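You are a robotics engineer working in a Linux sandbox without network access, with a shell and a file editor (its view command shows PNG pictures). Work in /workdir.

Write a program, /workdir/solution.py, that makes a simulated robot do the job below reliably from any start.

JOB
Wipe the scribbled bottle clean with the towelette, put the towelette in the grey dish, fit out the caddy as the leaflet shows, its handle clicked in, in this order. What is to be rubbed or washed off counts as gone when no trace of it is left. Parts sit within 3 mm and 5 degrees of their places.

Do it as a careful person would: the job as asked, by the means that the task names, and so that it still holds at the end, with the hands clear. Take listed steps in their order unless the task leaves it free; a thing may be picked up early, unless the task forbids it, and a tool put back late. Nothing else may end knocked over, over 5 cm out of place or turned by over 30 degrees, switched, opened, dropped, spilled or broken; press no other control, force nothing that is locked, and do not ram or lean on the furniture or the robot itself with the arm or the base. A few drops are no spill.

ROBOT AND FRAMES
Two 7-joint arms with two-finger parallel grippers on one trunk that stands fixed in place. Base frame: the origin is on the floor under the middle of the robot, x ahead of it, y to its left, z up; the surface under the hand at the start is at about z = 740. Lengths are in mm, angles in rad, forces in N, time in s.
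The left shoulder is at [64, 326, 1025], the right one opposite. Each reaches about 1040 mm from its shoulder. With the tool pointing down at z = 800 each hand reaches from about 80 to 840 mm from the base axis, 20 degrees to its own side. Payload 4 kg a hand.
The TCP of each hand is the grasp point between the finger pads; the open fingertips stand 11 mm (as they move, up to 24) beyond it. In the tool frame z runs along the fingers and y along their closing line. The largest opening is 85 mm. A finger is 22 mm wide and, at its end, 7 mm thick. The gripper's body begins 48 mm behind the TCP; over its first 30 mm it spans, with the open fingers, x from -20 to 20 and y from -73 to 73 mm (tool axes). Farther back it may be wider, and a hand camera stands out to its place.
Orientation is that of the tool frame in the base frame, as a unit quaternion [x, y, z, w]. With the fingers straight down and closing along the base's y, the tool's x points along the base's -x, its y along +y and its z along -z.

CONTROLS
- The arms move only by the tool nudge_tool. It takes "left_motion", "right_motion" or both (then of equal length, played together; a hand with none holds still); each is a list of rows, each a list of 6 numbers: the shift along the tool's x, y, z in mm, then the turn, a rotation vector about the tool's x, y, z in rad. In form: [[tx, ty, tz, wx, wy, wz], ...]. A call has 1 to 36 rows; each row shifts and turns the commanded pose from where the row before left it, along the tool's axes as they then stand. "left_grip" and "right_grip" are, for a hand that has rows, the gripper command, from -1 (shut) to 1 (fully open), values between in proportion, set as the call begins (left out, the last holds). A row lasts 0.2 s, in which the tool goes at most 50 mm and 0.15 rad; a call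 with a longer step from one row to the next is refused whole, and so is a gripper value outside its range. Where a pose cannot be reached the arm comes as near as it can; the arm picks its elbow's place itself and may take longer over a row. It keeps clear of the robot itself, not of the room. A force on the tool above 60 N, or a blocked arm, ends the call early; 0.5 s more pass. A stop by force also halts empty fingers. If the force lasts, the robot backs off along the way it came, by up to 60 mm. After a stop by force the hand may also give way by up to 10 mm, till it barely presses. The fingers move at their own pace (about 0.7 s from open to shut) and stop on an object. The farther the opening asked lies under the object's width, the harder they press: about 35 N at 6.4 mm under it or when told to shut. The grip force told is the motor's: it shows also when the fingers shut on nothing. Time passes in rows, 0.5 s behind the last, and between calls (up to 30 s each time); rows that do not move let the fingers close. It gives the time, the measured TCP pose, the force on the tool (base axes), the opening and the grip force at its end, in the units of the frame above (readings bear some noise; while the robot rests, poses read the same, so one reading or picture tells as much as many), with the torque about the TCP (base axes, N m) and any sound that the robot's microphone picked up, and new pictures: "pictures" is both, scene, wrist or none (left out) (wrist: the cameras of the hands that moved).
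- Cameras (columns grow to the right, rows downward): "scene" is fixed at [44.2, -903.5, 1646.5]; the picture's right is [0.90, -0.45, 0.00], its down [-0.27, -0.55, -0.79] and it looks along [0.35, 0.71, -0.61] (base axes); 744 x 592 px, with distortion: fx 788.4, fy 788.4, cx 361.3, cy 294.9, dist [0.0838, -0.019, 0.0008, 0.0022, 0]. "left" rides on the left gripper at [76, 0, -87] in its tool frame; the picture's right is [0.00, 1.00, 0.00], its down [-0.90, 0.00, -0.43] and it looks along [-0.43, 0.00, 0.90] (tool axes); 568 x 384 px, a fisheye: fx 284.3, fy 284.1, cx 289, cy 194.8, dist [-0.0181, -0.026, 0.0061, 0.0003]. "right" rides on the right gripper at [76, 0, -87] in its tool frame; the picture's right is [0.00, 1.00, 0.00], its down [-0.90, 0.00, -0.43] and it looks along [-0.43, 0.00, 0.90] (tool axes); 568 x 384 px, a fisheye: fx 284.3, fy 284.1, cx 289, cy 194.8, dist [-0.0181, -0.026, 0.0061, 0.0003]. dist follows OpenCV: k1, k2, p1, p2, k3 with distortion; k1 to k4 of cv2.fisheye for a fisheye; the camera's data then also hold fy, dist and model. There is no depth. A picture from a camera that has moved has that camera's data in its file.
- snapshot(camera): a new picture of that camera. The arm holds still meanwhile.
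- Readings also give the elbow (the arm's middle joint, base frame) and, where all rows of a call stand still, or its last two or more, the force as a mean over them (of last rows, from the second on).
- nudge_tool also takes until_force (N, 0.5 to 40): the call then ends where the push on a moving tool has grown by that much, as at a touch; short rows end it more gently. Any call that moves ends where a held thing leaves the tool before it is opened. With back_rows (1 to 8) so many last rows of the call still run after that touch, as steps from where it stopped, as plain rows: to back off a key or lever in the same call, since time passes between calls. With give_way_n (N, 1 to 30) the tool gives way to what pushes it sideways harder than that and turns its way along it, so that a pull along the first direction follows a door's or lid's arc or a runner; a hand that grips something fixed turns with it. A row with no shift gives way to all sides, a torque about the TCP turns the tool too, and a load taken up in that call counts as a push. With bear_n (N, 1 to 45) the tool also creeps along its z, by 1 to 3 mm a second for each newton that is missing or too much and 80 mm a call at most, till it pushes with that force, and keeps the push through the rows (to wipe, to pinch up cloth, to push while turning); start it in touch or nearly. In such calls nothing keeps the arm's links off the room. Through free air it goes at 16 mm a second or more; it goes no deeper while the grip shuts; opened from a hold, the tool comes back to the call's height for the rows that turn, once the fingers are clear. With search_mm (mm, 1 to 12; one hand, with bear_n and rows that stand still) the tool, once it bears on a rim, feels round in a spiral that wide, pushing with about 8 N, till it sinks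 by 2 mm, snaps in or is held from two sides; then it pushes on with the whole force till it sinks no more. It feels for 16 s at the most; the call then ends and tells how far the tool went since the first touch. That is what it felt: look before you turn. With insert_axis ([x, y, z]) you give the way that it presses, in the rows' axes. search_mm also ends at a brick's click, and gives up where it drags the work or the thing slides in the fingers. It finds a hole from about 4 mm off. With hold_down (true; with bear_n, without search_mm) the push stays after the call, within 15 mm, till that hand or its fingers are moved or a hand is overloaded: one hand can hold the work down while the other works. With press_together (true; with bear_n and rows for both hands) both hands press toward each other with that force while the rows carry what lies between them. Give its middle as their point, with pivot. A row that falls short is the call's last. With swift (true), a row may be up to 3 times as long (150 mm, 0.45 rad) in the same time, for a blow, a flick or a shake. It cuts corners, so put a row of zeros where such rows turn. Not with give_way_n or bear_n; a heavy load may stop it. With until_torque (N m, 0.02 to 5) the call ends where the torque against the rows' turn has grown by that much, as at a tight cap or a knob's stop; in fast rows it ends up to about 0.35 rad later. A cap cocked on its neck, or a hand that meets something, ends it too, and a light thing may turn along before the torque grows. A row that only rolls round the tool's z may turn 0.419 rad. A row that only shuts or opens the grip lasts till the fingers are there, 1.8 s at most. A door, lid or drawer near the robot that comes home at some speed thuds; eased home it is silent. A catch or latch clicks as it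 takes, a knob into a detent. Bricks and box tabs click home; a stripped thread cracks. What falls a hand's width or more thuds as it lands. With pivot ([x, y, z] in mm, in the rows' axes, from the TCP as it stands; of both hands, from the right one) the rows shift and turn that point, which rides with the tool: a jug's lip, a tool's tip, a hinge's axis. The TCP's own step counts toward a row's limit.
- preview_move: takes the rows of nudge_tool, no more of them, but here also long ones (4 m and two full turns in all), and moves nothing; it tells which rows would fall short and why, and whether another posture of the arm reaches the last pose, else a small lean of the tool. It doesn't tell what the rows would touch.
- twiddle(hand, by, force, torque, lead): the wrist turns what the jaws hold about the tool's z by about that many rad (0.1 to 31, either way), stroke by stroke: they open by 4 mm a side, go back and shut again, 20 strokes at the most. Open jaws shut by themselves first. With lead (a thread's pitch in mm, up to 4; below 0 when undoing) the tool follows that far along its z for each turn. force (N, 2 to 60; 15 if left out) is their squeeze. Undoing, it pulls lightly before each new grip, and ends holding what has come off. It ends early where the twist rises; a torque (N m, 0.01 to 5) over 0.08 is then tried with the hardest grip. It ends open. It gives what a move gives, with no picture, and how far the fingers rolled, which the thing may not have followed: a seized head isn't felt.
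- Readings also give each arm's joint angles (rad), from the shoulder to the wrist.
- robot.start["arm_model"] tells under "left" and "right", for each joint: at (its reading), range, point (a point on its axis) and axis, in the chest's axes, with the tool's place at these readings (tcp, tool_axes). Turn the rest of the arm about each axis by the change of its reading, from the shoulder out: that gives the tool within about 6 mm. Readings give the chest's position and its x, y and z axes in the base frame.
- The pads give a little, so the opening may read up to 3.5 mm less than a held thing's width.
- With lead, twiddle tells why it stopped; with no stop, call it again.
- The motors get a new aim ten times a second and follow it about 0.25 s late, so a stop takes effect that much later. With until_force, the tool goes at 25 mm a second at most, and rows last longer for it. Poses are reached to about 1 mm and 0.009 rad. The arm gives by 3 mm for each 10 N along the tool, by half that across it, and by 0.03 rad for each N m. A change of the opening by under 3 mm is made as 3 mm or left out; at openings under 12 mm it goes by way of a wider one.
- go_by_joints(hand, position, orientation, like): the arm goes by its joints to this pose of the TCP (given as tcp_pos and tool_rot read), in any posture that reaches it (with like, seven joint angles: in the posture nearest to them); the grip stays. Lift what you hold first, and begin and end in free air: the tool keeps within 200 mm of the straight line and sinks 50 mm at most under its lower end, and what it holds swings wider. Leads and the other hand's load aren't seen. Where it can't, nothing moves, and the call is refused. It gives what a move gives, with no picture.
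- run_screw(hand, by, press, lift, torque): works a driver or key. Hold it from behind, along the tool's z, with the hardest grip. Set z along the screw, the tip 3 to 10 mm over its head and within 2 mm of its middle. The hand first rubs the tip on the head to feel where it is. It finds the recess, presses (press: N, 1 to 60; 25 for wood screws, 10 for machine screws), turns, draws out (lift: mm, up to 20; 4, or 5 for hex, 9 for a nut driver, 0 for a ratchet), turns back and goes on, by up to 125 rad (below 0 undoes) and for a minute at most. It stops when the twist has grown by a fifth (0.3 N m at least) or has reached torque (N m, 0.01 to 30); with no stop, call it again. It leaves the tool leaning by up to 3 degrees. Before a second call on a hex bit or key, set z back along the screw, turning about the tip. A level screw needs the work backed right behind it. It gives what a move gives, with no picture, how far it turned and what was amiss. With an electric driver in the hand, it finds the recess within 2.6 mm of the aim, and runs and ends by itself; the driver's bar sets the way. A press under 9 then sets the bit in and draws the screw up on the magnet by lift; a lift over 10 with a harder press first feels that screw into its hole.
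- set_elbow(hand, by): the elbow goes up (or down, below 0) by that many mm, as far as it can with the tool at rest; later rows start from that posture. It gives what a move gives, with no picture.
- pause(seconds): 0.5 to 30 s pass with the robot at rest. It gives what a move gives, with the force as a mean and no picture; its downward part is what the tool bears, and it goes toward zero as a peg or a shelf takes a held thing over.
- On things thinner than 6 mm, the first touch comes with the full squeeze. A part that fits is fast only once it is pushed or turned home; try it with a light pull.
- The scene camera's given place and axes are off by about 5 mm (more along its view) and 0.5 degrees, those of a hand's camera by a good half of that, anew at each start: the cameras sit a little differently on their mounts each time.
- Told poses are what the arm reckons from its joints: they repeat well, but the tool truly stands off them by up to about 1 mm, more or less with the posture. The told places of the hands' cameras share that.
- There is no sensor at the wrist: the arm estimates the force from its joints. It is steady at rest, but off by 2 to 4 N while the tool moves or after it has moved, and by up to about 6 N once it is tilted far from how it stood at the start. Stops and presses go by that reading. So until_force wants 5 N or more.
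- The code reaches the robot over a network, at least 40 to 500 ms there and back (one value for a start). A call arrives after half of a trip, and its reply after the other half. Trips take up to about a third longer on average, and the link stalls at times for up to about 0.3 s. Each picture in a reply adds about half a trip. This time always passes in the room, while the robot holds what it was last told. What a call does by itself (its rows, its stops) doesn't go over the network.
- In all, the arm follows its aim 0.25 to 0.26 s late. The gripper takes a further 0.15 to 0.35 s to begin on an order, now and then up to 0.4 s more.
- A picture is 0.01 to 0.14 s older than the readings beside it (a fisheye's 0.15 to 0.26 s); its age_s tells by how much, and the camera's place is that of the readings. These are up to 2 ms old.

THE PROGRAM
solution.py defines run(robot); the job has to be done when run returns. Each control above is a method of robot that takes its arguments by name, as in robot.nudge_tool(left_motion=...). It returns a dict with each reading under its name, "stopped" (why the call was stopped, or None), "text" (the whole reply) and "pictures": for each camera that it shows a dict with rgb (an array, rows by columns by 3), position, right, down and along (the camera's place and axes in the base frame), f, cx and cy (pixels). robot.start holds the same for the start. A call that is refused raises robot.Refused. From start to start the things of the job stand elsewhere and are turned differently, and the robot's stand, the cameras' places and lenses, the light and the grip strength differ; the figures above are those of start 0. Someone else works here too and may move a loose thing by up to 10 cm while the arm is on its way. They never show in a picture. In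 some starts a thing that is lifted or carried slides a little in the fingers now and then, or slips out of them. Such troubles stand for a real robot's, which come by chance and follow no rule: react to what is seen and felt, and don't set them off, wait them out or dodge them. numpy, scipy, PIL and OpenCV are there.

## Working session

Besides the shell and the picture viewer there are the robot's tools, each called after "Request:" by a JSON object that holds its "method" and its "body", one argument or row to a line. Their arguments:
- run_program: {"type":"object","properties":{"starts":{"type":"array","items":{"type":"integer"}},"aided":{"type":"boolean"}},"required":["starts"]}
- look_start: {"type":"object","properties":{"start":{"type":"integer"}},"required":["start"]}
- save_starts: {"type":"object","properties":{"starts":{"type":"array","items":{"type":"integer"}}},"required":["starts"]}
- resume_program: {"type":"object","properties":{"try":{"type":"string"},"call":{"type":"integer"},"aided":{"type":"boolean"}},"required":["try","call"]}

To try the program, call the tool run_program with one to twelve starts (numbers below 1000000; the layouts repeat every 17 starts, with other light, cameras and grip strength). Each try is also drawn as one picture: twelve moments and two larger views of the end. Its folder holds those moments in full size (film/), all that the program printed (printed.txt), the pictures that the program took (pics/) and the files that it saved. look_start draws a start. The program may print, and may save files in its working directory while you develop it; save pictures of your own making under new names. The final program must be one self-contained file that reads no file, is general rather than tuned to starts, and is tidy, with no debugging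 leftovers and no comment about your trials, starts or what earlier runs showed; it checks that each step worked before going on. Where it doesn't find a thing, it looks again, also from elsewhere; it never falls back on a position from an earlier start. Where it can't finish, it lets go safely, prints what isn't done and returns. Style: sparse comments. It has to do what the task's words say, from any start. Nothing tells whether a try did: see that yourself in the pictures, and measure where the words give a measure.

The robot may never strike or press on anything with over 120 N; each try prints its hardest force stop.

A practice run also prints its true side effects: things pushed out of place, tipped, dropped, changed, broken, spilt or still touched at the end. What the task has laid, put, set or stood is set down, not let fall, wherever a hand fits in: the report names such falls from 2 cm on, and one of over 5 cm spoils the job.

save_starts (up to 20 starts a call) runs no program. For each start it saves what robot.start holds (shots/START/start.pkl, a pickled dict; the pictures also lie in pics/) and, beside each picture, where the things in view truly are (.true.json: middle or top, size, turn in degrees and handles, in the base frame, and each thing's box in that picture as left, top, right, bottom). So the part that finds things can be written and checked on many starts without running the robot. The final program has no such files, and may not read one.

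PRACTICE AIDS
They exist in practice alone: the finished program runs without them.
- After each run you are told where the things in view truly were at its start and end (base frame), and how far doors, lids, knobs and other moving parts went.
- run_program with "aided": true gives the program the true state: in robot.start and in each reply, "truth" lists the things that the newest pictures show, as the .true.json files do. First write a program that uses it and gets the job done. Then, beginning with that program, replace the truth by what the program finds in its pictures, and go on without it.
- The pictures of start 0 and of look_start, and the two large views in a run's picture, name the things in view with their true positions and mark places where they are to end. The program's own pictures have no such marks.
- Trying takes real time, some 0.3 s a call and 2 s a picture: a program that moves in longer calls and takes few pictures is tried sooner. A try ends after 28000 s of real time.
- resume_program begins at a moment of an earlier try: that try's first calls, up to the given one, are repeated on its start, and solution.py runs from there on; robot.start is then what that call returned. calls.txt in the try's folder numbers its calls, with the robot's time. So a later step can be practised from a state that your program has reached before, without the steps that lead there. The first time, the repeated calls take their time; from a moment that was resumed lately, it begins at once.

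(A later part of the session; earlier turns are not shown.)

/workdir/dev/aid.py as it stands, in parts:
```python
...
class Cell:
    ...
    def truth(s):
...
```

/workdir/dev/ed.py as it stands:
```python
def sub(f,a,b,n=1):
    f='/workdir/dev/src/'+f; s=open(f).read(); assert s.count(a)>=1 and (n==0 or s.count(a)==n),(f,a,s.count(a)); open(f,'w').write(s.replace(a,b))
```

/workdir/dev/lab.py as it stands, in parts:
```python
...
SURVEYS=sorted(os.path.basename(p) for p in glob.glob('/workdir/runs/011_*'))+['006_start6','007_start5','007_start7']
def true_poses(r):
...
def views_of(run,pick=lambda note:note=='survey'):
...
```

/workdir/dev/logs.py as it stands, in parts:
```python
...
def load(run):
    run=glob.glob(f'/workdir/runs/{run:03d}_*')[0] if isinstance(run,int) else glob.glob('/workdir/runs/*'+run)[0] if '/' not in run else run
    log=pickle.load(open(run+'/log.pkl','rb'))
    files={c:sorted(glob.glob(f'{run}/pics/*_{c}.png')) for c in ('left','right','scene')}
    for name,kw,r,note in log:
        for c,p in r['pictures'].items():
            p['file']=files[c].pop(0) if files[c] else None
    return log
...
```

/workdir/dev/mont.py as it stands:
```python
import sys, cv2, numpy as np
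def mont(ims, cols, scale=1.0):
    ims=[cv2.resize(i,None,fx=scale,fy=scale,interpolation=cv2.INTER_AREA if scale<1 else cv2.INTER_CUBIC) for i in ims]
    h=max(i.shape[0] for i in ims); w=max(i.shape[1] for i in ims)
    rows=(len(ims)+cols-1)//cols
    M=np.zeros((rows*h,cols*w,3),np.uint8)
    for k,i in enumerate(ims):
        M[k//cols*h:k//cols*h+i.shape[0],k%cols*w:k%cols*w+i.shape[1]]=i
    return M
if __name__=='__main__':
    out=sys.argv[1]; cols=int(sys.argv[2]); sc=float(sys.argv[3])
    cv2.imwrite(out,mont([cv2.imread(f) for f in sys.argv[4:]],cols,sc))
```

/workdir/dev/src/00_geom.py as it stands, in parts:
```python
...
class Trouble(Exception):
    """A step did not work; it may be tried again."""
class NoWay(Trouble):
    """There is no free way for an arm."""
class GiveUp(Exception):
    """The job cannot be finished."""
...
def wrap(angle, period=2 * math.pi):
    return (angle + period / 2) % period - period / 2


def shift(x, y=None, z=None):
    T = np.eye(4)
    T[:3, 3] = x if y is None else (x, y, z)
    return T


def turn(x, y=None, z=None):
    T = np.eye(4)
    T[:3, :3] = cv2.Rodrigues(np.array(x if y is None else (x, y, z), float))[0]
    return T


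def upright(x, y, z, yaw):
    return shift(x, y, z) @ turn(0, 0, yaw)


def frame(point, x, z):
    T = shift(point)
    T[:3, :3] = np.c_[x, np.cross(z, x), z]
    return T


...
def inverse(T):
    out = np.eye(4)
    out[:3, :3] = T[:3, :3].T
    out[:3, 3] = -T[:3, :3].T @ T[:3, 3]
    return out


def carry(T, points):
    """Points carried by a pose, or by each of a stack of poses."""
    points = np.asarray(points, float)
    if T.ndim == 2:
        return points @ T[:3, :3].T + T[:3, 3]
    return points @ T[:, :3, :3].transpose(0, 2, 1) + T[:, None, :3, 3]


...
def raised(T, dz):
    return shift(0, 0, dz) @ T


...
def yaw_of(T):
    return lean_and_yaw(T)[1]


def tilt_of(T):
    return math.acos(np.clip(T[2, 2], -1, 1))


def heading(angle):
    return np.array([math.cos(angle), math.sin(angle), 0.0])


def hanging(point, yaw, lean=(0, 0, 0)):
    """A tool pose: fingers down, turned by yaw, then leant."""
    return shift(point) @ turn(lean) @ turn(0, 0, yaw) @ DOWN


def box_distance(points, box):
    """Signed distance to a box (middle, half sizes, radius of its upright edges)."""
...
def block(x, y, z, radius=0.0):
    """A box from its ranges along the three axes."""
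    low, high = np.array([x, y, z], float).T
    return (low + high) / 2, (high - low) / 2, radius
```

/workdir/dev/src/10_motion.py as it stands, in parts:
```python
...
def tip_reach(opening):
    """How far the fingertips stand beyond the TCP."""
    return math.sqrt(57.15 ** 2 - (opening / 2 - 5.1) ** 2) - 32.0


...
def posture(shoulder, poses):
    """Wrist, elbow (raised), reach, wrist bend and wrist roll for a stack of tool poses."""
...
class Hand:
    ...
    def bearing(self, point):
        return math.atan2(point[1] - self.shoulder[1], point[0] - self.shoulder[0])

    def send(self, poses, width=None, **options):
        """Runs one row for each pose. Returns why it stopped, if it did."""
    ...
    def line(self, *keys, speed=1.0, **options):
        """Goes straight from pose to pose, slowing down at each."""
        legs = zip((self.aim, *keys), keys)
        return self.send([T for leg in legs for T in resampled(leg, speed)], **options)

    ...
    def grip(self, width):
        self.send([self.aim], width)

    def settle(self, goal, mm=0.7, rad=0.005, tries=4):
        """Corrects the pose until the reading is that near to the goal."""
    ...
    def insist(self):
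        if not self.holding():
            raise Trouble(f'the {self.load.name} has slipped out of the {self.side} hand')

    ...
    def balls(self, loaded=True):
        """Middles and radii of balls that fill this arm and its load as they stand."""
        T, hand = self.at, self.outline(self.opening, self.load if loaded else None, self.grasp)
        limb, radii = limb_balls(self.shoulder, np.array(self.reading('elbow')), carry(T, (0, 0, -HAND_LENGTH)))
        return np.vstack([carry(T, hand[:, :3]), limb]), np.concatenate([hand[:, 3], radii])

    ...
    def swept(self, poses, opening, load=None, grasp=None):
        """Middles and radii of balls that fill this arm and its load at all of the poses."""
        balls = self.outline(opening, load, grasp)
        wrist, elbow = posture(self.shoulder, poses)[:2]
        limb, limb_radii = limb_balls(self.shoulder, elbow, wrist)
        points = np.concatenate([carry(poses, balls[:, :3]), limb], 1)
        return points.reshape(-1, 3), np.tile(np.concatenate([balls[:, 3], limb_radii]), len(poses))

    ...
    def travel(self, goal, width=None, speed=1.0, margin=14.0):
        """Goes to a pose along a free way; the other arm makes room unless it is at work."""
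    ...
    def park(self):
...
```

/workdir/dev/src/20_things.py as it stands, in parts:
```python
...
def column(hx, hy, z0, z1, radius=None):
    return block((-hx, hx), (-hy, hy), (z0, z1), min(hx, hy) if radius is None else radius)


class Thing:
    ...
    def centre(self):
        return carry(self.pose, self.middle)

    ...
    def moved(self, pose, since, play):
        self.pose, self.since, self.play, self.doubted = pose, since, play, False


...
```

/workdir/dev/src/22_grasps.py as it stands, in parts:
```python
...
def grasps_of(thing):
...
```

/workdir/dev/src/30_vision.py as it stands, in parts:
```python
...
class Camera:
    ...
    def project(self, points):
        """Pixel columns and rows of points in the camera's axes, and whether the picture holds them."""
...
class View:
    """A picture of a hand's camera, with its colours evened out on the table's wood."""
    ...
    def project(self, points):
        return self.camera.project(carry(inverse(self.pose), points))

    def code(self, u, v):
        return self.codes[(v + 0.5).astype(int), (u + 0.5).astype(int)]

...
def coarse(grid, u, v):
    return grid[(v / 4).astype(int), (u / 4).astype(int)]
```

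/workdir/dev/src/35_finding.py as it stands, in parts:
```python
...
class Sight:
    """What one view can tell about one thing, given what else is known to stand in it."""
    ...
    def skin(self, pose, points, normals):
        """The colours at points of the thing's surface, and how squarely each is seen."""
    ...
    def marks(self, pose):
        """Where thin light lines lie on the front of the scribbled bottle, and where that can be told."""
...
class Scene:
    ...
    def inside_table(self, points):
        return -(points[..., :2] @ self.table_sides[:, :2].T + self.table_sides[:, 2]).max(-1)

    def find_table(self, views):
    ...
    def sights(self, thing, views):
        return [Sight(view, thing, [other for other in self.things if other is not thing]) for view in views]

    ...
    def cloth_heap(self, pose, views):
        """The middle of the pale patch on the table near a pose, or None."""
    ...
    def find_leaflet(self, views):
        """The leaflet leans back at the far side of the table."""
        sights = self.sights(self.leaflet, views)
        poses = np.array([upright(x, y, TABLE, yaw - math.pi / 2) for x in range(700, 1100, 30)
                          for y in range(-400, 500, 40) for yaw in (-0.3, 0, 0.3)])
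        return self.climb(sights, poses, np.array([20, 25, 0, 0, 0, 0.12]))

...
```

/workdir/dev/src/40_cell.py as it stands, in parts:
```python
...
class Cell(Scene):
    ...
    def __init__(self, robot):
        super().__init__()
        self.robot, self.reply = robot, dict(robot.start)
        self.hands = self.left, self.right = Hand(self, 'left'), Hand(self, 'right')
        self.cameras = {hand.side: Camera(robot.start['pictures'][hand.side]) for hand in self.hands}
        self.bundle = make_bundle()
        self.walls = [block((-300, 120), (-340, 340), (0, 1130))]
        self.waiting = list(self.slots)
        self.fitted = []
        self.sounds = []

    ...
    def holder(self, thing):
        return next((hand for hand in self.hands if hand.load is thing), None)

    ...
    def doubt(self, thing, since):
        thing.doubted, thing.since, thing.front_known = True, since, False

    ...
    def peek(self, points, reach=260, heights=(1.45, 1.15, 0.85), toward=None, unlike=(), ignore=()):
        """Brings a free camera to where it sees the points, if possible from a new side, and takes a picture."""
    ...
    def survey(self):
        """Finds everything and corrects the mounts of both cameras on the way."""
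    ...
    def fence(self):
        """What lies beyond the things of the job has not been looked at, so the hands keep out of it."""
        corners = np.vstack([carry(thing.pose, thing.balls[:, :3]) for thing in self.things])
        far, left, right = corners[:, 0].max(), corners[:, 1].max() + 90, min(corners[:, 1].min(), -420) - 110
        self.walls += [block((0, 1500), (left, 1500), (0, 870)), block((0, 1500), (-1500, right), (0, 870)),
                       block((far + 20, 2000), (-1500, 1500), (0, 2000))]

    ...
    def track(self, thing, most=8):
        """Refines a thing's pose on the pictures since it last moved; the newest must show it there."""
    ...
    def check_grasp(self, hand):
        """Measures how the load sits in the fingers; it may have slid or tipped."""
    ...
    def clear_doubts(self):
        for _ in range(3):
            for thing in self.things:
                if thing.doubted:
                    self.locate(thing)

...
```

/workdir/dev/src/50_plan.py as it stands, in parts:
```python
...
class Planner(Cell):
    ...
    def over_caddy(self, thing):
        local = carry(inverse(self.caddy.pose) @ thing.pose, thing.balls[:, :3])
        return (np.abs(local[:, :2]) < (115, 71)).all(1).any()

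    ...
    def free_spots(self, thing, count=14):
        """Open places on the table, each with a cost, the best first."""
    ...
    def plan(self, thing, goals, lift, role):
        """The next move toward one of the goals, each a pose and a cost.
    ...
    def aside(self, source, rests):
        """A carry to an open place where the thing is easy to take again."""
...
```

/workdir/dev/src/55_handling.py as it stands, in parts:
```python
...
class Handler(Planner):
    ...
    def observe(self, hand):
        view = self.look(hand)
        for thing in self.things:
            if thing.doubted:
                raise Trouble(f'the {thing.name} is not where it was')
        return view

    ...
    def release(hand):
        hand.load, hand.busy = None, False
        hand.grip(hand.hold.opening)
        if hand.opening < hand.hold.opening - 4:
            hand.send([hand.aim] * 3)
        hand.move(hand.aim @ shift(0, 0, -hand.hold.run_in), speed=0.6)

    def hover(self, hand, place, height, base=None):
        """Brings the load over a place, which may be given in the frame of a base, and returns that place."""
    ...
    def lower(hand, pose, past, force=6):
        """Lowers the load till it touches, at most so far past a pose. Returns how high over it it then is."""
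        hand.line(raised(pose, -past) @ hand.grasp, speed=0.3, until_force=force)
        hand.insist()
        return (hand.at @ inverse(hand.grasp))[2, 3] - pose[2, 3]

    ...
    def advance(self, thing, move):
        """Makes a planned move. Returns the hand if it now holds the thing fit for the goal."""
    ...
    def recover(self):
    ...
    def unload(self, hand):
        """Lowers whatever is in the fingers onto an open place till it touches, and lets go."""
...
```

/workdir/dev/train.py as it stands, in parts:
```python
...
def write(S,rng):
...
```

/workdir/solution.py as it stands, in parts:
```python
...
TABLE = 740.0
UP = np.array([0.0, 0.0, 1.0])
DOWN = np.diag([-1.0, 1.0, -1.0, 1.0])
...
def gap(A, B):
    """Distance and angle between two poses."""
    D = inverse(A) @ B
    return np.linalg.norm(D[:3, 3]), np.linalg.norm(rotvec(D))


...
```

View /tmp/a.png

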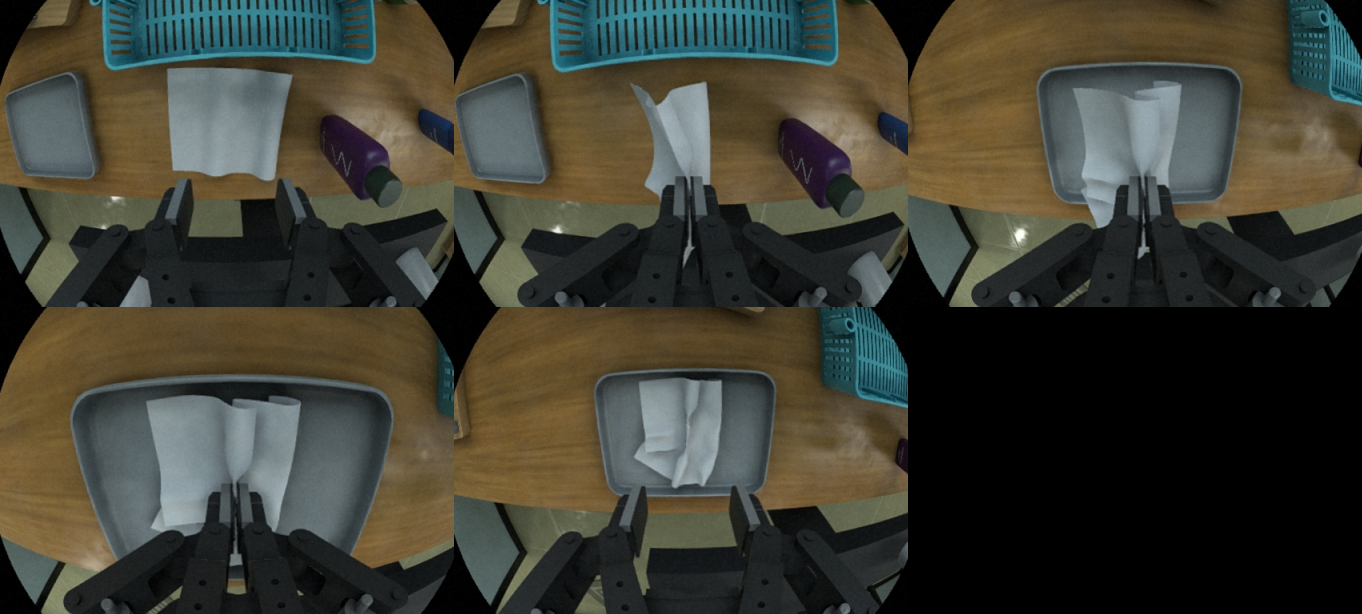

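```bash
cd /workdir/dev; cat > src/60_wiping.py <<'E'


# ---------------------------------------------------------------- wiping

SLOPE = math.radians(30)
LANES, STROKE = (-11.0, -4.0, 4.0, 11.0), (32.0, 88.0)
CLOTH_PINCH = 3.0


def wiper(bottle_pose, x, z, height, spin):
    """The tool pose with the fingertips so high over a point of the bottle's front."""
    face = frame((x, -16 - height, z), (0, 0, -1), (0, 1, 0))
    return bottle_pose @ face @ turn(0, 0, spin) @ shift(0, 0, -tip_reach(CLOTH_PINCH))


class Wiper(Handler):
    """The right hand holds the bottle aslant on the table, and the left hand rubs it with the towelette."""

    def __init__(self, robot):
        super().__init__(robot)
        self.passes = 0
        self.spare_passes = 0

    def marked(self, view, pose):
        """The areas of scribble and of print on the front of the bottle, or None if the view does not show it."""
        response, clear = self.sights(self.scribbled, [view])[0].marks(pose)
        if clear[(FACE_Z > STROKE[0]) & (FACE_Z < STROKE[1])].mean() < 0.6:
            return None
        lines = ndimage.binary_opening(response > 0.12, np.ones((2, 2))) / 4
        return lines[FACE_Z > 24].sum(), lines[FACE_Z <= 24].sum()

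    def find_scribble(self):
        """Turns the model of the bottle so that its front is the marked side."""
        thing, blank = self.scribbled, []
        for face in sorted((np.eye(4), FLIP), key=lambda face: -(thing.pose @ face)[0, 1]):
            pose = thing.pose @ face
            points = carry(pose, [(x, -18, z) for x in (-12, 12) for z in (10, 45, 85)])
            view = self.peek(points, 200, (0.5, 0.75, 1.0), yaw_of(pose) - math.pi / 2)
            self.track(thing)
            for side in (np.eye(4), FLIP):
                areas = self.marked(view, thing.pose @ side)
                if areas and sum(areas) > 80:
                    thing.pose, thing.front_known = thing.pose @ side, True
                    return
                blank += [side] if areas else []
        if not blank:
            raise Trouble('the sides of the scribbled bottle cannot be seen')
        thing.pose, thing.front_known = thing.pose @ blank[0] @ FLIP, True

    def wiping_spin(self, pose):
        """How the left hand is best turned for a bottle in this pose, and what that costs."""
        best = np.inf, 0.0
        for spin in (0.0, 0.4, -0.4):
            poses = np.array([wiper(pose, 0, z, height, spin) for z, height in ((32, 0), (88, 0), (20, 90))])
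            slack = self.left.slack(poses).min()
            if slack > 0.08:
                room = self.left.room(poses, CLOTH_PINCH, ignore=(self.scribbled, self.towelette), apart=None).min()
                cost = 5 * max(0.25 - slack, 0) + abs(spin) + (max(30 - room, 0) / 15 if room > 12 else np.inf)
                best = min(best, (cost, spin))
        return best

    def stations(self):
        """Poses for wiping, each with a cost that leaves the holding to the right hand."""
        thing, found = self.scribbled, []
        grasps = np.array([grasp.pose for grasp in thing.grasps if grasp.role == WIPE])
        poses = np.array([upright(x, y, TABLE, yaw) @ turn(SLOPE - math.pi / 2, 0, 0) @ shift(0, -16, 0)
                          for x in range(330, 620, 25) for y in range(-260, 261, 25)
                          for yaw in math.pi + np.arange(-5, 6) * 0.25])
        poses = poses[(self.inside_table(poses[:, :3, 3]) > 70) & (self.right.slack(poses @ grasps[0]) > 0.12)]
        points = carry(poses, thing.balls[:, :3]).reshape(-1, 3)
        free = self.distance(points, np.tile(thing.balls[:, 3], len(poses)), (thing, self.towelette), 0.0)
        free = free.reshape(len(poses), -1).min(1)
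        costs = np.maximum(70 - free, 0) / 25 + np.maximum(130 - self.inside_table(poses[:, :3, 3]), 0) / 80
        for k in np.argsort(costs + 0.2 * self.random.random(len(costs)))[:400]:
            if free[k] > 25 and len(found) < 60:
                cost = costs[k] + self.wiping_spin(poses[k])[0]
                found += [(poses[k], np.array([[np.inf], [cost / 2]]))] if np.isfinite(cost) else []
        if not found:
            raise NoWay('there is no room for wiping')
        return found

    def wipe(self):
        """One move toward a clean bottle; tells whether it is clean."""
        thing = self.scribbled
        if self.spare_passes:
            return True
        try:
            if not thing.front_known and (self.holder(thing) or tilt_of(thing.pose) > 0.1):
                self.stand_up(thing)
                return False
            if not thing.front_known:
                self.find_scribble()
            move = self.plan(thing, self.stations(), 20.0, WIPE)
        except NoWay:
            if self.left.load is self.bundle:
                self.lay_towelette_aside()
            raise
        if move[0] == 'goal' and self.left.load is None:
            self.take_towelette()
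        elif self.advance(thing, move):
            self.prop(move[3])
            self.rub()
        return False

    def prop(self, pose):
        """Rests the foot of the bottle on the table, to bear the rubbing."""
        self.hover(self.right, pose, 20.0)
        if self.lower(self.right, pose, 5) > 12:
            raise Trouble('something is in the way of the bottle')
        self.right.busy = True

    def scribble_left(self):
        self.right.insist()
        view = self.observe(self.right)
        self.check_grasp(self.right)
        areas = self.marked(view, self.scribbled.pose)
        if areas is None:
            raise Trouble('the front of the bottle is hidden')
        return areas[0]

    def rub(self):
        """Rubs the front lane by lane until no trace shows, and then once more."""
        hand, thing = self.left, self.scribbled
        left = self.scribble_left()
        if left < 20 and not self.passes:
            thing.front_known = False
            raise Trouble('the scribble is not on this side')
        cost, spin = self.wiping_spin(thing.pose)
        while not self.spare_passes:
            if self.passes == 9:
                raise GiveUp('the scribble does not come off')
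            pose, lanes = thing.pose, np.array(LANES) + (0, 1.5, -1.5)[self.passes % 3]
            away = wiper(pose, 0, 20, 90, spin)
            hand.travel(away)
            hand.insist()
            hand.move(wiper(pose, lanes[0], 50, 60, spin), wiper(pose, lanes[0], 50, 18, spin), speed=0.4)
            try:
                if not hand.line(wiper(pose, lanes[0], 50, -8, spin), until_force=5):
                    raise Trouble('the towelette does not meet the bottle')
                for k, x in enumerate(lanes):
                    height = -16 - carry(inverse(pose) @ hand.aim, (0, 0, tip_reach(CLOTH_PINCH)))[1]
                    ends = STROKE[::-1] if k % 2 else STROKE
                    keys = [wiper(pose, x, z, height, spin) for z in (*ends, *ends)]
                    hand.move(*keys, speed=0.3, bear_n=8)
                    self.right.insist()
            finally:
                hand.line(hand.aim @ shift(0, 0, -50), away, speed=0.5)
            hand.insist()
            self.passes += 1
            self.spare_passes += left < 3
            left = self.scribble_left()
            self.spare_passes *= left < 3
        self.right.busy = False

    def stand_up(self, thing):
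        """One move toward a bottle that stands on the open table."""
        source = self.source(thing)
        for rests in (thing.rests[:1], thing.rests[1:]):
            carried = self.aside(source, rests)
            if carried:
                _, i, j, berth = carried
                self.advance(thing, ('rest', self.hands[i], source.grasps[j], berth.pose, None))
                return
        raise NoWay(f'there is no way to stand the {thing.name} up')

    def cloth_pose(self, point, yaw, period, opening, height):
        """The left tool over a point, with the fingertips so high and turned by yaw, as far as that matters."""
        poses = np.array([hanging((*point[:2], TABLE + height + tip_reach(opening)), yaw + k * period, lean)
                          for lean in [(0, 0, 0)] + [s * np.cross(heading(self.left.bearing(point)), UP)
                                                     for s in (0.2, 0.4)]
                          for k in range(round(2 * math.pi / period))])
        slack = np.minimum(self.left.slack(poses), self.left.slack(raised(poses, 120)))
        room = self.left.room(raised(poses, 12), opening, ignore=(self.towelette,), apart=None)
        costs = 5 * np.maximum(0.3 - slack, 0) + np.maximum(12 - room, 0) / 5 + 20 * (1 + poses[:, 2, 2])
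        costs[(slack < 0.02) | (room < 2)] = np.inf
        return poses[costs.argmin()] if np.isfinite(costs.min()) else None

    def take_towelette(self):
        """Pinches a fold up in the middle of the towelette."""
        hand, cloth = self.left, self.towelette
        for looked in (False, True):
            tool = self.cloth_pose(cloth.centre, yaw_of(cloth.pose), math.pi / 2, 50, 7)
            if tool is None:
                tool = self.cloth_pose(cloth.centre, 0.0, math.pi / 8, 50, 7)
            if tool is None:
                raise NoWay('the towelette is out of reach')
            hand.travel(raised(tool, 130), 50.0)
            if not looked:
                middle = self.cloth_heap(cloth.pose, [self.observe(hand)])
                if middle is None:
                    self.doubt(cloth, self.count - 1)
                    raise Trouble('the towelette is not where it was')
                cloth.pose = upright(*middle[:2], TABLE, yaw_of(cloth.pose))
        hand.move(raised(tool, 20))
        hand.line(tool, speed=0.3, until_force=6)
        hand.send([hand.aim] * 5, bear_n=6)
        hand.send([hand.aim] * 7, 0.0, bear_n=6)
        hand.line(raised(hand.aim, 120), speed=0.6)
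        if hand.opening < 0.7:
            self.doubt(cloth, self.count)
            raise Trouble('the towelette was not caught')
        hand.load, hand.pinch, cloth.pose = self.bundle, min(hand.opening, 2.0), None
        hand.grasp = shift(0, 0, 52 + tip_reach(CLOTH_PINCH)) @ DOWN

    def drop_towelette(self, tool, floor):
        """Lowers the towelette to the tool pose, lets go and looks at it."""
        hand = self.left
        hand.move(raised(tool, 40), speed=0.5)
        hand.line(tool, speed=0.3, until_force=8)
        hand.insist()
        hand.load = None
        hand.grip(50.0)
        self.towelette.moved(upright(*tool[:2, 3], floor, yaw_of(tool @ DOWN)), self.count, STANDING)
        hand.move(raised(tool, 140), speed=0.5)

    def lay_towelette_aside(self):
        for spot, _ in self.free_spots(self.towelette):
            tool = self.cloth_pose(spot, 0.0, math.pi / 4, CLOTH_PINCH, 8)
            if tool is not None:
                self.left.travel(raised(tool, 100))
                self.drop_towelette(tool, TABLE)
                return

    def put_towelette_away(self):
        """One move toward the towelette in the dish; tells whether it lies there."""
        hand, dish = self.left, self.dish
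        if hand.load is None:
            if self.towelette_in_dish():
                return True
            self.take_towelette()
        for looked in (False, True):
            tool = self.cloth_pose(dish.centre, yaw_of(dish.pose), math.pi, CLOTH_PINCH, 11)
            if tool is None:
                tool = self.cloth_pose(dish.centre, yaw_of(dish.pose), math.pi / 4, CLOTH_PINCH, 11)
            if tool is None:
                raise NoWay('the dish is out of reach')
            hand.travel(raised(tool, 100 if looked else 170))
            hand.insist()
            if not looked:
                self.observe(hand)
                self.track(dish, 1)
        self.drop_towelette(tool, TABLE + 3)
        return False

    def towelette_in_dish(self):
        """Whether something bright covers the floor of the dish and nothing pale hangs over its rim."""
        dish, cloth = self.dish, self.towelette
        if np.linalg.norm(cloth.centre[:2] - dish.centre[:2]) > 70:
            return False
        view = self.peek(dish.centre, 270, (1.5, 1.3), ignore=(cloth, dish))
        dish.doubted = cloth.doubted = False
        self.track(dish, 1)
        x, y = np.meshgrid(np.arange(-124, 125, 2.0), np.arange(-102, 103, 2.0))
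        points = np.dstack([x, y, np.full(x.shape, 22.0)])
        outside = box_distance(points, column(94.4, 72.2, -50, 90, 14))
        sight = Sight(view, dish, [thing for thing in self.things if thing not in (dish, cloth)])
        rgb, shown = sight.skin(dish.pose, points, UP)
        u, v, _ = view.project(carry(dish.pose, points))
        pale = (View.match[view.code(u, v), PALE] > 0.5) & (coarse(sight.trust, u, v) > 0.5) & (shown > 0)
        spilling = ndimage.binary_opening(pale & (outside > 4) & (outside < 24), np.ones((3, 3))).sum() * 4
        levels = rgb[(outside < -14) & (shown > 0), 1]
        covered = len(levels) and (levels > 1.22 * np.percentile(levels, 20)).mean() > 0.12
        return bool(covered) and spilling < 120
E
cat > src/70_fitting.py <<'E'


# ---------------------------------------------------------------- fitting out the caddy

CADDY_FLOOR, HANDLE_SEAT, LUG_TOP = 3.8, 52.0, 70.0
HANDLE_LIFT = LUG_TOP - HANDLE_SEAT + 9


class Fitter(Wiper):
    """Fits out the caddy in the leaflet's order: dividers, back row, front row, handle."""

    def __init__(self, robot):
        super().__init__(robot)
        self.order = [*self.dividers, *self.bottles, self.handle]
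        self.places = {}
        self.clicked = False

    def lay_out(self):
        """The places in the caddy's frame, with the front row toward the robot."""
        front = np.eye(4) if self.caddy.pose[:2, 1] @ self.caddy.pose[:2, 3] > 0 else FLIP
        places = [shift(0, 0, CADDY_FLOOR), *(upright(x, 0, CADDY_FLOOR, math.pi / 2) for x in (38, -38)),
                  *(shift(x, y, CADDY_FLOOR) for y in (35.2, -35.2) for x in (-76.3, 0, 76.3)),
                  shift(0, 0, HANDLE_SEAT)]
        for thing, place in zip(self.order, places):
            turns = 1 if thing is self.bottles[1] else 16 if thing.round else 2
            self.places[thing] = [front @ place @ turn(0, 0, 2 * math.pi * k / turns) for k in range(turns)]

    def misfit(self, thing):
        """How far a thing is from its place, in mm and rad."""
        local = inverse(self.caddy.pose) @ thing.pose
        place = min(self.places[thing], key=lambda place: gap(place, local)[1])
        angle = tilt_of(local) if thing.round else gap(place, local)[1]
        return np.linalg.norm(carry(local, thing.middle) - carry(place, thing.middle)), angle

    def sits_well(self, thing, share=1.0):
        distance, angle = self.misfit(thing)
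        return distance < 2.2 * share and angle < 0.06 * share

    def read_label(self, thing):
        """Turns the model of the hair oil so that its label is where the pictures show it."""
        angles = np.radians(np.arange(0, 360, 2))
        normals = np.c_[np.sin(angles), -np.cos(angles), 0 * angles]
        band = 19 * normals + np.arange(42, 70, 2)[:, None, None] * UP
        label = np.where(np.abs(wrap(angles[:, None] - angles)) < math.radians(55), 1, -1)

        def turned(views):
            votes = np.zeros(len(angles))
            for sight in self.sights(thing, views):
                square = sight.skin(thing.pose, band, normals)[1]
                chances = View.match[sight.view.code(*sight.view.project(carry(thing.pose, band))[:2])]
                votes += (np.maximum(square - 0.15, 0) * (chances[..., CREAM] - chances[..., GREEN])).sum(0)
            angle = wrap(angles[ndimage.gaussian_filter1d(label @ votes, 1.5, mode='wrap').argmax()])
            thing.pose = thing.pose @ turn(0, 0, angle)
            return abs(angle)

        turned(self.views_of(thing))
        views = []
        for _ in range(3):
            points = carry(thing.pose, [(0, -21, 45), (-17, -13, 55), (17, -13, 55), (0, -21, 70)])
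            views.append(self.peek(points, 190, (0.5, 0.75, 1.0), yaw_of(thing.pose) - math.pi / 2))
            self.track(thing)
            if turned(views) < 0.6:
                break
        thing.front_known = True

    def next_thing(self):
        """What is in a hand or astray in the caddy comes first."""
        open_ = [thing for thing in self.order if thing not in self.fitted]
        urgent = [thing for thing in open_ if self.holder(thing)]
        urgent += [thing for thing in open_[::-1] if thing not in self.waiting and self.over_caddy(thing)]
        return (urgent + open_ + [None])[0]

    def fit_out(self):
        """One move toward the finished caddy; tells whether it is finished."""
        thing = self.next_thing()
        if thing is None:
            return self.clicked or self.press_handle()
        held = self.holder(thing)
        if not held and self.over_caddy(thing) and self.sits_well(thing, 2.5) and self.inspect(thing):
            return False
        if thing is self.bottles[1] and not thing.front_known:
            if held or tilt_of(thing.pose) > 0.1 or self.over_caddy(thing):
                self.stand_up(thing)
            else:
                self.read_label(thing)
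        elif thing is self.handle and not held and not self.review():
            pass
        else:
            goals = [(self.caddy.pose @ place, 0.0) for place in self.places[thing]]
            move = self.plan(thing, goals, HANDLE_LIFT if thing is self.handle else CADDY_LIFT, SEAT)
            place = inverse(self.caddy.pose) @ move[3]
            hand = self.advance(thing, move)
            if hand:
                (self.seat_handle if thing is self.handle else self.seat)(hand, place)
        return False

    def inspect(self, thing):
        """Measures a thing in the caddy from two new sides, and counts it as fitted if it sits well."""
        views = []
        for _ in range(2):
            top = carry(thing.pose, thing.middle * (1, 1, 1.8))
            views.append(self.peek(top, 210, (1.2, 0.95), unlike=views, ignore=(thing,)))
        self.track(self.caddy, 2)
        self.track(thing, 2)
        if self.sits_well(thing):
            self.fitted.append(thing)
        return thing in self.fitted

    def review(self):
        """Measures all the toiletries once more; tells whether they sit well."""
        views = []
        for _ in range(2):
            views.append(self.peek(carry(self.caddy.pose, (0, 0, 100)), 230, (1.25, 1.1), unlike=views,
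                                   ignore=(self.caddy, *self.fitted)))
        self.track(self.caddy, 2)
        for thing in self.bottles:
            self.track(thing, 2)
            if not self.sits_well(thing, 1.15):
                self.fitted.remove(thing)
        return all(thing in self.fitted for thing in self.bottles)

    def seat(self, hand, place):
        """Lowers a divider into its channels or a toiletry into its compartment."""
        thing = hand.load
        pose = self.hover(hand, place, CADDY_LIFT, self.caddy)
        for height in (73.0,) if thing in self.dividers else (40.0, 7.0):
            hand.line(raised(pose, height) @ hand.grasp, speed=0.3, until_force=7)
            hand.insist()
            if gap(hand.aim, raised(pose, height) @ hand.grasp)[0] > 3:
                break
            hand.settle(raised(pose, height) @ hand.grasp, 0.6, 0.005, 3)
        high = self.lower(hand, pose, 5, 7)
        if thing in self.dividers and high < 55:
            hand.send([hand.aim] * (5 if high < 3 else 12), bear_n=12 if high < 3 else 18)
            high = (hand.at @ inverse(hand.grasp))[2, 3] - pose[2, 3]
        if high > 14:
            hand.hold.failures += 0.5
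            hand.move(raised(pose, CADDY_LIFT) @ hand.grasp, speed=0.4)
            raise Trouble(f'the {thing.name} did not go in')
        thing.moved(pose, self.count, IN_CADDY if thing in self.dividers else STANDING)
        self.release(hand)
        self.observe(hand)
        self.track(self.caddy, 1)
        if thing in self.dividers and high < 2:
            thing.pose = self.caddy.pose @ place
        else:
            self.track(thing, 1)
        if self.sits_well(thing, 0.8) and (high < 2 or thing in self.bottles):
            self.fitted.append(thing)

    def seat_handle(self, hand, place):
        """The other hand's camera guides the pins into the lugs."""
        handle, caddy = self.handle, self.caddy
        pose = self.hover(hand, place, HANDLE_LIFT + 6, caddy)
        hand.settle(raised(pose, HANDLE_LIFT) @ hand.grasp)
        hand.busy, views = True, [self.observe(hand)]
        for x in (124.5, -124.5):
            points = carry(caddy.pose, [(x, 0, LUG_TOP + dz) for dz in (2, 15, 30)])
            views.append(self.peek(points, 170, (0.55, 0.8, 1.05), unlike=views[1:], ignore=(handle,)))
        self.track(caddy, 3)
        self.check_grasp(hand)
        hand.busy, pose = False, caddy.pose @ place
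        hand.line(raised(pose, HANDLE_LIFT - 4) @ hand.grasp, speed=0.3)
        hand.settle(raised(pose, HANDLE_LIFT - 4) @ hand.grasp, 0.45, 0.004, 6)
        high = self.lower(hand, pose, 4, 8)
        if 12 < high < 22:
            hand.send([hand.aim] * 3, bear_n=10, search_mm=4, insert_axis=(-hand.aim[2, :3]).tolist())
            hand.aim = hand.at
            high = (hand.at @ inverse(hand.grasp))[2, 3] - pose[2, 3]
        if high > 9:
            hand.hold.failures += 0.3
            hand.move(raised(pose, HANDLE_LIFT + 6) @ hand.grasp, speed=0.4)
            raise Trouble('the handle did not go in')
        self.sounds = []
        for force in (20, 30):
            if not self.heard_click():
                hand.send([hand.aim] * 7, bear_n=force, insert_axis=(-hand.aim[2, :3]).tolist())
        self.clicked = self.heard_click()
        handle.moved(pose, self.count, IN_CADDY)
        self.fitted.append(handle)
        self.release(hand)

    def heard_click(self):
        return any(word in sound for sound in self.sounds for word in ('snap', 'click'))

    def press_handle(self):
        """Presses on the bar with shut fingertips until the handle clicks."""
        handle = self.handle
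        self.fitted.remove(handle)
        if not self.inspect(handle):
            return False
        self.sounds = []
        for x in (0, 75, -75):
            top = carry(handle.pose, (x, 0, 138.5))
            options = [(hand, hanging(top, yaw_of(handle.pose) + yaw, lean * handle.pose[:3, 0])
                        @ shift(0, 0, -tip_reach(0)))
                       for lean in (0, 0.15, -0.15) for hand in self.hands for yaw in (math.pi / 2, -math.pi / 2)]
            hand, tool = max(options, key=lambda option: min(option[0].slack(raised(option[1], 30)[None])[0], 0.15))
            hand.travel(raised(tool, 30), 0.0)
            hand.line(raised(tool, -6), speed=0.3, until_force=6)
            for force in (35, 45):
                if not self.heard_click():
                    hand.send([hand.aim] * 8, bear_n=force, insert_axis=(-hand.aim[2, :3]).tolist())
            hand.move(raised(tool, 45), speed=0.5)
            if self.heard_click():
                self.clicked = True
                return True
        raise GiveUp('the handle was not heard to click in')
E
cat > src/80_main.py <<'E'


# ---------------------------------------------------------------- the job

class Job(Fitter):
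    def persist(self, step, moves):
        """Repeats a step until it tells that it is done, and puts right what goes wrong on the way."""
        troubled = False
        for _ in range(moves):
            try:
                if troubled:
                    self.recover()
                self.clear_doubts()
                troubled = False
                if step():
                    return
            except Trouble as trouble:
                print(f'Trying again: {trouble}')
                troubled = True
        raise GiveUp('it did not work after many tries')

    def look_round(self):
        self.survey()
        self.lay_out()
        return True

    def put_bottle_down(self):
        """Stands the wiped bottle up where it can be taken for the caddy later."""
        thing = self.scribbled
        if self.holder(thing):
            self.stand_up(thing)
        return not self.holder(thing)

    def let_go(self):
        """Puts down whatever is held, and takes the hands away."""
        self.recover()
        for hand in self.hands:
            if hand.load is self.bundle:
                self.lay_towelette_aside()
            elif hand.load is not None:
                self.unload(hand)
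        for hand in self.hands:
            if not hand.parked:
                hand.park()
        return True

    def work(self):
        steps = [('finding the things', self.look_round, 3),
                 ('wiping the bottle', self.wipe, 40),
                 ('putting the bottle down', self.put_bottle_down, 8),
                 ('putting the towelette in the dish', self.put_towelette_away, 14),
                 ('fitting out the caddy', self.fit_out, 120)]
        for thing in self.order:
            thing.grasps = grasps_of(thing)
        try:
            while steps:
                self.persist(*steps[0][1:])
                steps.pop(0)
        except GiveUp as reason:
            print(f'Not done: {"; ".join(step[0] for step in steps)} ({reason}).')
        else:
            print('The job is done.')
        for _ in range(3):
            try:
                return self.let_go()
            except Trouble as trouble:
                print(f'The hands are not clear yet: {trouble}')


def run(robot):
    Job(robot).work()
E
cat > t/plan.py <<'E'
import sys, json; sys.path.insert(0,'/workdir/dev')
from lab import *
G={}
def job_of(run):
    log=load(run); truth={}
    for n,kw,r,note in log:
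        truth.update(true_poses(r))
        for p in r['pictures'].values(): 
            if p['file']: rgb(p)
    robot=types.SimpleNamespace(start=log[0][2]); J=Job(robot); J.reply.update(log[-1][2])
    J.views=views_of(run); J.find_table(J.views); J.views=[]
    for t in J.things:
        t.pose=truth.get(t.name)
        if t.pose is None: print('missing',t.name)
    for t in J.order:
        if t.name not in G: G[t.name]=grasps_of(t)
        t.grasps=G[t.name]
    J.fence(); J.lay_out(); return J
def show(J,m):
    kind,hand,g,pose,tk=m
    return f"{kind} {hand.side[0]} {g.role[0]}{g.cost:.1f}"+('' if kind=='goal' else f" at {pose[:3,3].round()}")
if __name__=='__main__':
  for run in sys.argv[1:] or SURVEYS:
    J=job_of(run); out=[]; t0=time.time()
    t=J.scribbled
    for k in range(3):
        st=J.stations(); m=J.plan(t,st,20.,WIPE); out.append('W '+show(J,m)+(f' {m[3][:2,3].round()} n{len(st)} c{J.wiping_spin(m[3])[0]:.1f}' if m[0]=='goal' else ''))
        if m[0]=='goal': break
        t.pose=m[3]
    for t in J.order:
        for k in range(4):
            try: m=J.plan(t,[(J.caddy.pose@p,0.) for p in J.places[t]],HANDLE_LIFT if t is J.handle else CADDY_LIFT,SEAT)
            except NoWay: out.append(t.name[:4]+' NOWAY'); break
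            out.append(t.name[:6]+' '+show(J,m)); t.pose=m[3]
            if m[0]!='rest': break
    print(run,round(time.time()-t0),' | '.join(out))
E
python3 t/plan.py
```

```text
Traceback (most recent call last):
  File "/workdir/dev/t/plan.py", line 27, in <module>
    st=J.stations(); m=J.plan(t,st,20.,WIPE); out.append('W '+show(J,m)+(f' {m[3][:2,3].round()} n{len(st)} c{J.wiping_spin(m[3])[0]:.1f}' if m[0]=='goal' else ''))
  File "/workdir/dev/src/60_wiping.py", line 79, in stations
    raise NoWay('there is no room for wiping')
lab.NoWay: there is no room for wiping
```

```bash
cd /workdir/dev
cat > /tmp/t.py <<'E'
import sys; sys.path.insert(0,'/workdir/dev/t')
from plan import *
J=job_of(SURVEYS[0]); t=J.scribbled
print({t.name:t.pose[:3,3] for t in J.things})
g=[g for g in t.grasps if g.role==WIPE][0].pose
for yaw in math.pi+np.arange(-5,6)*.25:
    B=upright(430,0,TABLE,yaw) @ turn(SLOPE - math.pi / 2, 0, 0) @ shift(0, -16, 0)
    P=np.array([wiper(B,0,z,h,0) for z,h in ((32,0),(88,0),(20,90))])
    print(yaw,B[:3,2],J.right.slack((B@g)[None]),J.left.slack(P),posture(J.left.shoulder,P)[4],J.left.room(P,3,ignore=(t,J.towelette),apart=None))
print(J.walls)
E
python3 /tmp/t.py; grep -n "station" /workdir/runs/010_start5/out.txt
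```

```text
{'leaflet': array([825.,  98., 740.]), 'caddy': array([552., 113., 740.]), 'dish': array([363., 390., 740.]), 'stand': array([580., 411., 740.]), 'towelette': array([353., 119., 745.]), 'handle': array([640., 419., 746.]), 'long divider': array([600., 414., 745.]), 'first short divider': array([561., 408., 745.]), 'second short divider': array([521., 402., 745.]), 'conditioner bottle': array([676., 154., 740.]), 'hair oil': array([ 583., -137.,  740.]), 'bath foam': array([ 361., -162.,  740.]), 'hand cream': array([ 515., -319.,  740.]), 'deodorant': array([ 333., -277.,  740.]), 'talc': array([360.,   5., 740.])}
1.8915926535897931 [-0.82 -0.27  0.5 ] [-0.37] [0.67 0.72 0.42] [0.64 0.67 0.68] [-68.1 -68.1 -68.1]
2.141592653589793 [-0.73 -0.47  0.5 ] [-0.81] [0.81 0.83 0.58] [0.75 0.81 0.8 ] [-68.1 -68.1 -68.1]
2.391592653589793 [-0.59 -0.63  0.5 ] [-0.87] [0.7  0.69 0.75] [0.85 0.93 0.9 ] [-68.1 -68.1 -68.1]
2.641592653589793 [-0.42 -0.76  0.5 ] [-0.51] [0.54 0.55 0.74] [0.93 1.05 1.  ] [-68.1  -69.33 -68.31]
2.891592653589793 [-0.21 -0.84  0.5 ] [-0.22] [0.38 0.39 0.56] [0.98 1.16 1.09] [-68.1  -71.79 -74.05]
3.141592653589793 [-0.   -0.87  0.5 ] [0.06] [0.22 0.24 0.37] [0.99 1.25 1.18] [-70.15 -74.45 -80.12]
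3.391592653589793 [ 0.21 -0.84  0.5 ] [0.25] [0.08 0.08 0.18] [0.91 1.34 1.25] [-73.61 -77.17 -80.65]
3.641592653589793 [ 0.42 -0.76  0.5 ] [0.35] [-0.04 -0.08 -0.02] [0.68 1.42 1.31] [-77.2  -79.81 -82.24]
3.891592653589793 [ 0.59 -0.63  0.5 ] [0.38] [-0.1  -0.24 -0.22] [0.22 1.41 1.12] [-80.88 -82.25 -83.66]
4.141592653589793 [ 0.73 -0.47  0.5 ] [0.37] [-0.09 -0.2  -0.16] [-0.36 -1.44 -1.25] [-84.47 -84.32 -83.79]
4.391592653589793 [ 0.82 -0.27  0.5 ] [0.16] [-0.01 -0.04  0.04] [-0.76 -1.4  -1.3 ] [-87.48 -85.88 -84.87]
[(array([-90.,   0., 565.]), array([210., 340., 565.]), 0.0), (array([ 750.  , 1066.85,  435.  ]), array([750.  , 433.15, 435.  ]), 0.0), (array([  750., -1015.,   435.]), array([750., 485., 435.]), 0.0), (array([1466.73,    0.  , 1000.  ]), array([ 533.27, 1500.  , 1000.  ]), 0.0)]
3:station 0.33896111888025054 330 190 -160 0
```

```bash
cd /workdir/dev; python3 - <<'E'
from ed import sub
sub('10_motion.py','''        points = np.concatenate([carry(poses, balls[:, :3]), limb], 1)
        return points.reshape(-1, 3), np.tile(np.concatenate([balls[:, 3], limb_radii]), len(poses))''','''        points = np.concatenate([carry(poses, balls[:, :3]), limb[:, 3:]], 1)
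        return points.reshape(-1, 3), np.tile(np.concatenate([balls[:, 3], limb_radii[3:]]), len(poses))''')
sub('40_cell.py','block((-300, 120), (-340, 340), (0, 1130))','block((-300, 110), (-280, 280), (0, 1110))')
E
cat > /tmp/t.py <<'E'
import sys; sys.path.insert(0,'/workdir/dev/t')
from plan import *
J=job_of(SURVEYS[0]); t=J.scribbled
g=[g for g in t.grasps if g.role==WIPE][0].pose
yaws=np.arange(1.2,4.8,.1)
for x in range(620,320,-40):
  row=[]
  for y in range(280,-281,-40):
    best=(-9,0)
    for yaw in yaws:
        B=upright(x,y,TABLE,yaw) @ turn(SLOPE - math.pi / 2, 0, 0) @ shift(0, -16, 0)
        s=min(J.right.slack((B@g)[None])[0],max(J.left.slack(np.array([wiper(B,0,z,h,sp) for z,h in ((32,0),(88,0),(20,90))])).min() for sp in (0,.4,-.4)))
        best=max(best,(s,yaw))
    row.append(f'{best[0]:5.2f}/{best[1]:.1f}')
  print(x,' '.join(row))
B=upright(430,0,TABLE,3.4) @ turn(SLOPE - math.pi / 2, 0, 0) @ shift(0, -16, 0)
print(posture(J.right.shoulder,(B@g)[None]),posture(J.left.shoulder,wiper(B,0,60,0,0)[None]))
E
python3 /tmp/t.py
```

```text
620  0.59/3.2  0.60/3.2  0.61/3.2  0.59/3.2  0.56/3.2  0.57/3.1  0.60/3.1  0.59/3.1  0.58/3.1  0.56/3.1  0.54/3.1  0.51/3.2  0.41/3.4  0.22/3.5 -0.01/3.6
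580  0.56/3.3  0.52/3.2  0.54/3.2  0.51/3.2  0.49/3.1  0.52/3.1  0.51/3.1  0.50/3.1  0.48/3.1  0.45/3.1  0.44/3.1  0.44/3.2  0.44/3.2  0.40/3.3  0.25/3.6
540  0.51/3.3  0.46/3.3  0.48/3.2  0.45/3.2  0.45/3.1  0.46/3.1  0.42/3.1  0.39/3.1  0.36/3.1  0.35/3.1  0.34/3.1  0.35/3.2  0.36/3.2  0.35/3.2  0.35/3.3
500  0.45/3.3  0.41/3.2  0.43/3.2  0.39/3.2  0.38/3.1  0.33/3.2  0.30/3.2  0.28/3.2  0.27/3.2  0.26/3.2  0.26/3.2  0.27/3.2  0.27/3.2  0.27/3.2  0.27/3.3
460  0.41/3.3  0.37/1.8  0.37/3.2  0.34/3.2  0.30/3.2  0.27/3.2  0.24/3.2  0.21/3.2  0.19/3.2  0.18/3.2  0.17/3.2  0.17/3.2  0.18/3.2  0.18/3.2  0.20/3.3
420  0.47/1.8  0.45/1.8  0.44/1.7  0.41/1.6  0.35/1.5  0.29/1.4  0.23/1.4  0.12/1.3  0.09/3.3  0.12/4.5  0.10/4.4  0.09/4.3  0.09/3.2  0.10/3.2  0.12/3.3
380  0.54/1.7  0.54/1.7  0.52/1.6  0.47/1.5  0.41/1.3  0.35/1.3  0.29/1.2  0.21/1.2  0.15/4.6  0.12/4.5  0.09/4.4  0.07/4.3  0.04/4.2  0.02/4.1  0.05/3.3
340  0.62/1.7  0.61/1.6  0.57/1.4  0.51/1.2  0.43/1.2  0.35/1.2  0.27/1.2  0.18/1.2  0.13/4.5  0.11/4.4  0.08/4.3  0.05/4.2  0.02/4.1 -0.00/4.0 -0.02/3.9
(array([[ 505.67, -286.28, 1021.31]]), array([[ 371.95, -299.43, 1305.66]]), array([447.73]), array([0.94]), array([2.59])) (array([[ 396.45,  126.95, 1087.43]]), array([[ 271.18,  202.54, 1365.83]]), array([397.79]), array([0.37]), array([1.13]))
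```

```bash
cd /workdir/dev; python3 - <<'E'
from ed import sub
sub('60_wiping.py','''                          for x in range(330, 620, 25) for y in range(-260, 261, 25)
                          for yaw in math.pi + np.arange(-5, 6) * 0.25])
        poses = poses[(self.inside_table(poses[:, :3, 3]) > 70) & (self.right.slack(poses @ grasps[0]) > 0.12)]
''','''                          for x in range(330, 680, 25) for y in range(-300, 261, 25)
                          for yaw in np.arange(1.3, 4.6, 0.15)])
        slack = np.minimum(self.right.slack(poses @ grasps[0]), self.left.slack(poses @ wiper(np.eye(4), 0, 60, 0, 0)))
        keep = (self.inside_table(poses[:, :3, 3]) > 70) & (slack > 0.1)
        poses, slack = poses[keep], slack[keep]
''')
sub('60_wiping.py','''        for k in np.argsort(costs + 0.2 * self.random.random(len(costs)))[:400]:
            if free[k] > 25 and len(found) < 60:
''','''        for k in np.argsort(costs + 5 * np.maximum(0.25 - slack, 0) + 0.5 * self.random.random(len(costs))):
            if free[k] > 25 and len(found) < 120:
''')
E
python3 t/plan.py
```

```text
011_start17 2 W rest l s0.0 at [ 460. -100.  740.] | W goal r w0.5 [379. 233.] n120 c0.2 | long d goal l s0.0 | first  goal l s0.0 | second goal l s0.0 | condit goal l s0.0 | hair o goal l s0.2 | bath f goal l s0.0 | hand c goal r s0.2 | deodor goal l s0.2 | talc goal l s0.0 | handle goal l s0.0
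missing leafletTraceback (most recent call last):
  File "/workdir/dev/t/plan.py", line 24, in <module>
    J=job_of(run); out=[]; t0=time.time()
  File "/workdir/dev/t/plan.py", line 18, in job_of
    J.fence(); J.lay_out(); return J
    ~~~~~~~^^
  File "/workdir/dev/src/40_cell.py", line 176, in fence
    corners = np.vstack([carry(thing.pose, thing.balls[:, :3]) for thing in self.things])
                         ~~~~~^^^^^^^^^^^^^^^^^^^^^^^^^^^^^^^^
  File "/workdir/dev/src/00_geom.py", line 78, in carry
    if T.ndim == 2:
       ^^^^^^
AttributeError: 'NoneType' object has no attribute 'ndim'
```

```bash
cd /workdir/dev; python3 - <<'E'
s=open('t/plan.py').read()
s=s.replace("""    J.views=views_of(run); J.find_table(J.views); J.views=[]
""","""    vs=J.views=views_of(run); J.find_table(J.views); J.views=[]
    if 'leaflet' not in truth: truth['leaflet']=J.find_leaflet(vs)
""")
open('t/plan.py','w').write(s)
E
python3 t/plan.py 2>&1 | sed 's/ goal//g; s/ s0.0//g'
```

```text
011_start17 2 W rest l at [ 460. -100.  740.] | W r w0.5 [379. 233.] n120 c0.2 | long d l | first  l | second l | condit l | hair o l s0.2 | bath f l | hand c r s0.2 | deodor l s0.2 | talc l | handle l
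011_start18 2 W rest r at [ 480. -180.  740.] | W r w0.5 [454.  58.] n100 c0.2 | long d l s0.1 | first  l s0.3 | second l s0.1 | condit l s0.2 | hair o r | bath f r | hand c r s0.2 | deodor r | talc r | handle l s0.2
011_start19 1 W r w0.5 [ 505. -217.] n120 c0.0 | long d l | first  l | second l | condit l | hair o l s0.2 | bath f l s0.9 | hand c l s0.6 | deodor r s0.2 | talc r s0.2 | handle l s0.2
011_start20 1 W r w0.5 [ 528. -267.] n120 c0.0 | long d l | first  l | second l | condit l | hair o l | bath f r s0.2 | hand c l s0.2 | deodor l | talc r | handle l
011_start21 1 W r w0.5 [582. 133.] n120 c0.0 | long d l s0.1 | first  l s0.1 | second l s0.3 | condit r | hair o r s0.2 | bath f r | hand c l s0.6 | deodor r | talc l s0.2 | handle l s0.4
011_start25 1 W r w0.5 [505. 108.] n120 c0.0 | long d l s0.1 | first  l | second l | condit l s0.2 | hair o l s0.4 | bath f l s0.2 | hand c l s0.2 | deodor r s0.6 | talc r s0.4 | handle l s0.4
011_start26 1 W r w0.5 [455. 158.] n120 c0.0 | long d l | first  l | second l | condit r s1.1 | hair o l s0.2 | bath f r s0.2 | hand c r s0.2 | deodor l | talc r | handle l s0.2
011_start27 1 W r w1.0 [ 554. -267.] n120 c0.0 | long d l s0.1 | first  l s0.3 | second l | condit l s0.4 | hair o l s0.2 | bath f r s1.1 | hand c r s0.9 | deodor r s0.4 | talc r s0.4 | handle l s0.2
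011_start28 1 W r w0.5 [480.  83.] n120 c0.0 | long d l s0.1 | first  l s0.3 | second l s0.1 | condit r s0.2 | hair o r s0.4 | bath f r | hand c r | deodor r s0.4 | talc r s0.2 | handle l s0.2
011_start29 1 W r w0.5 [455. 208.] n120 c0.0 | long d l | first  l | second l | condit l | hair o l s0.2 | bath f r s0.2 | hand c l s0.4 | deodor r | talc r | handle l s0.2
011_start30 1 W r w1.0 [488. 251.] n120 c0.0 | long d l | first  l | second l | condit l s0.2 | hair o l s0.4 | bath f l | hand c l s0.4 | deodor l | talc l s0.2 | handle l s0.2
011_start31 1 W r w1.0 [430. 108.] n103 c0.0 | long d l | first  l | second l | condit r | hair o l s0.2 | bath f r | hand c r | deodor r | talc r | handle l
006_start6 1 W r w0.5 [404. 158.] n120 c0.0 | long d l | first  l | second l | condit l | hair o r | bath f r | hand c r s0.2 | deodor l | talc l | handle l
007_start5 1 W r w0.5 [379. 208.] n120 c0.4 | long d l | first  l | second l | condit l | hair o l s0.2 | bath f r | hand c r s0.2 | deodor l | talc r | handle l
007_start7 1 W r w0.5 [ 557. -242.] n120 c0.1 | long d l | first  l | second l | condit l | hair o l | bath f r | hand c l | deodor l | talc r | handle l
```

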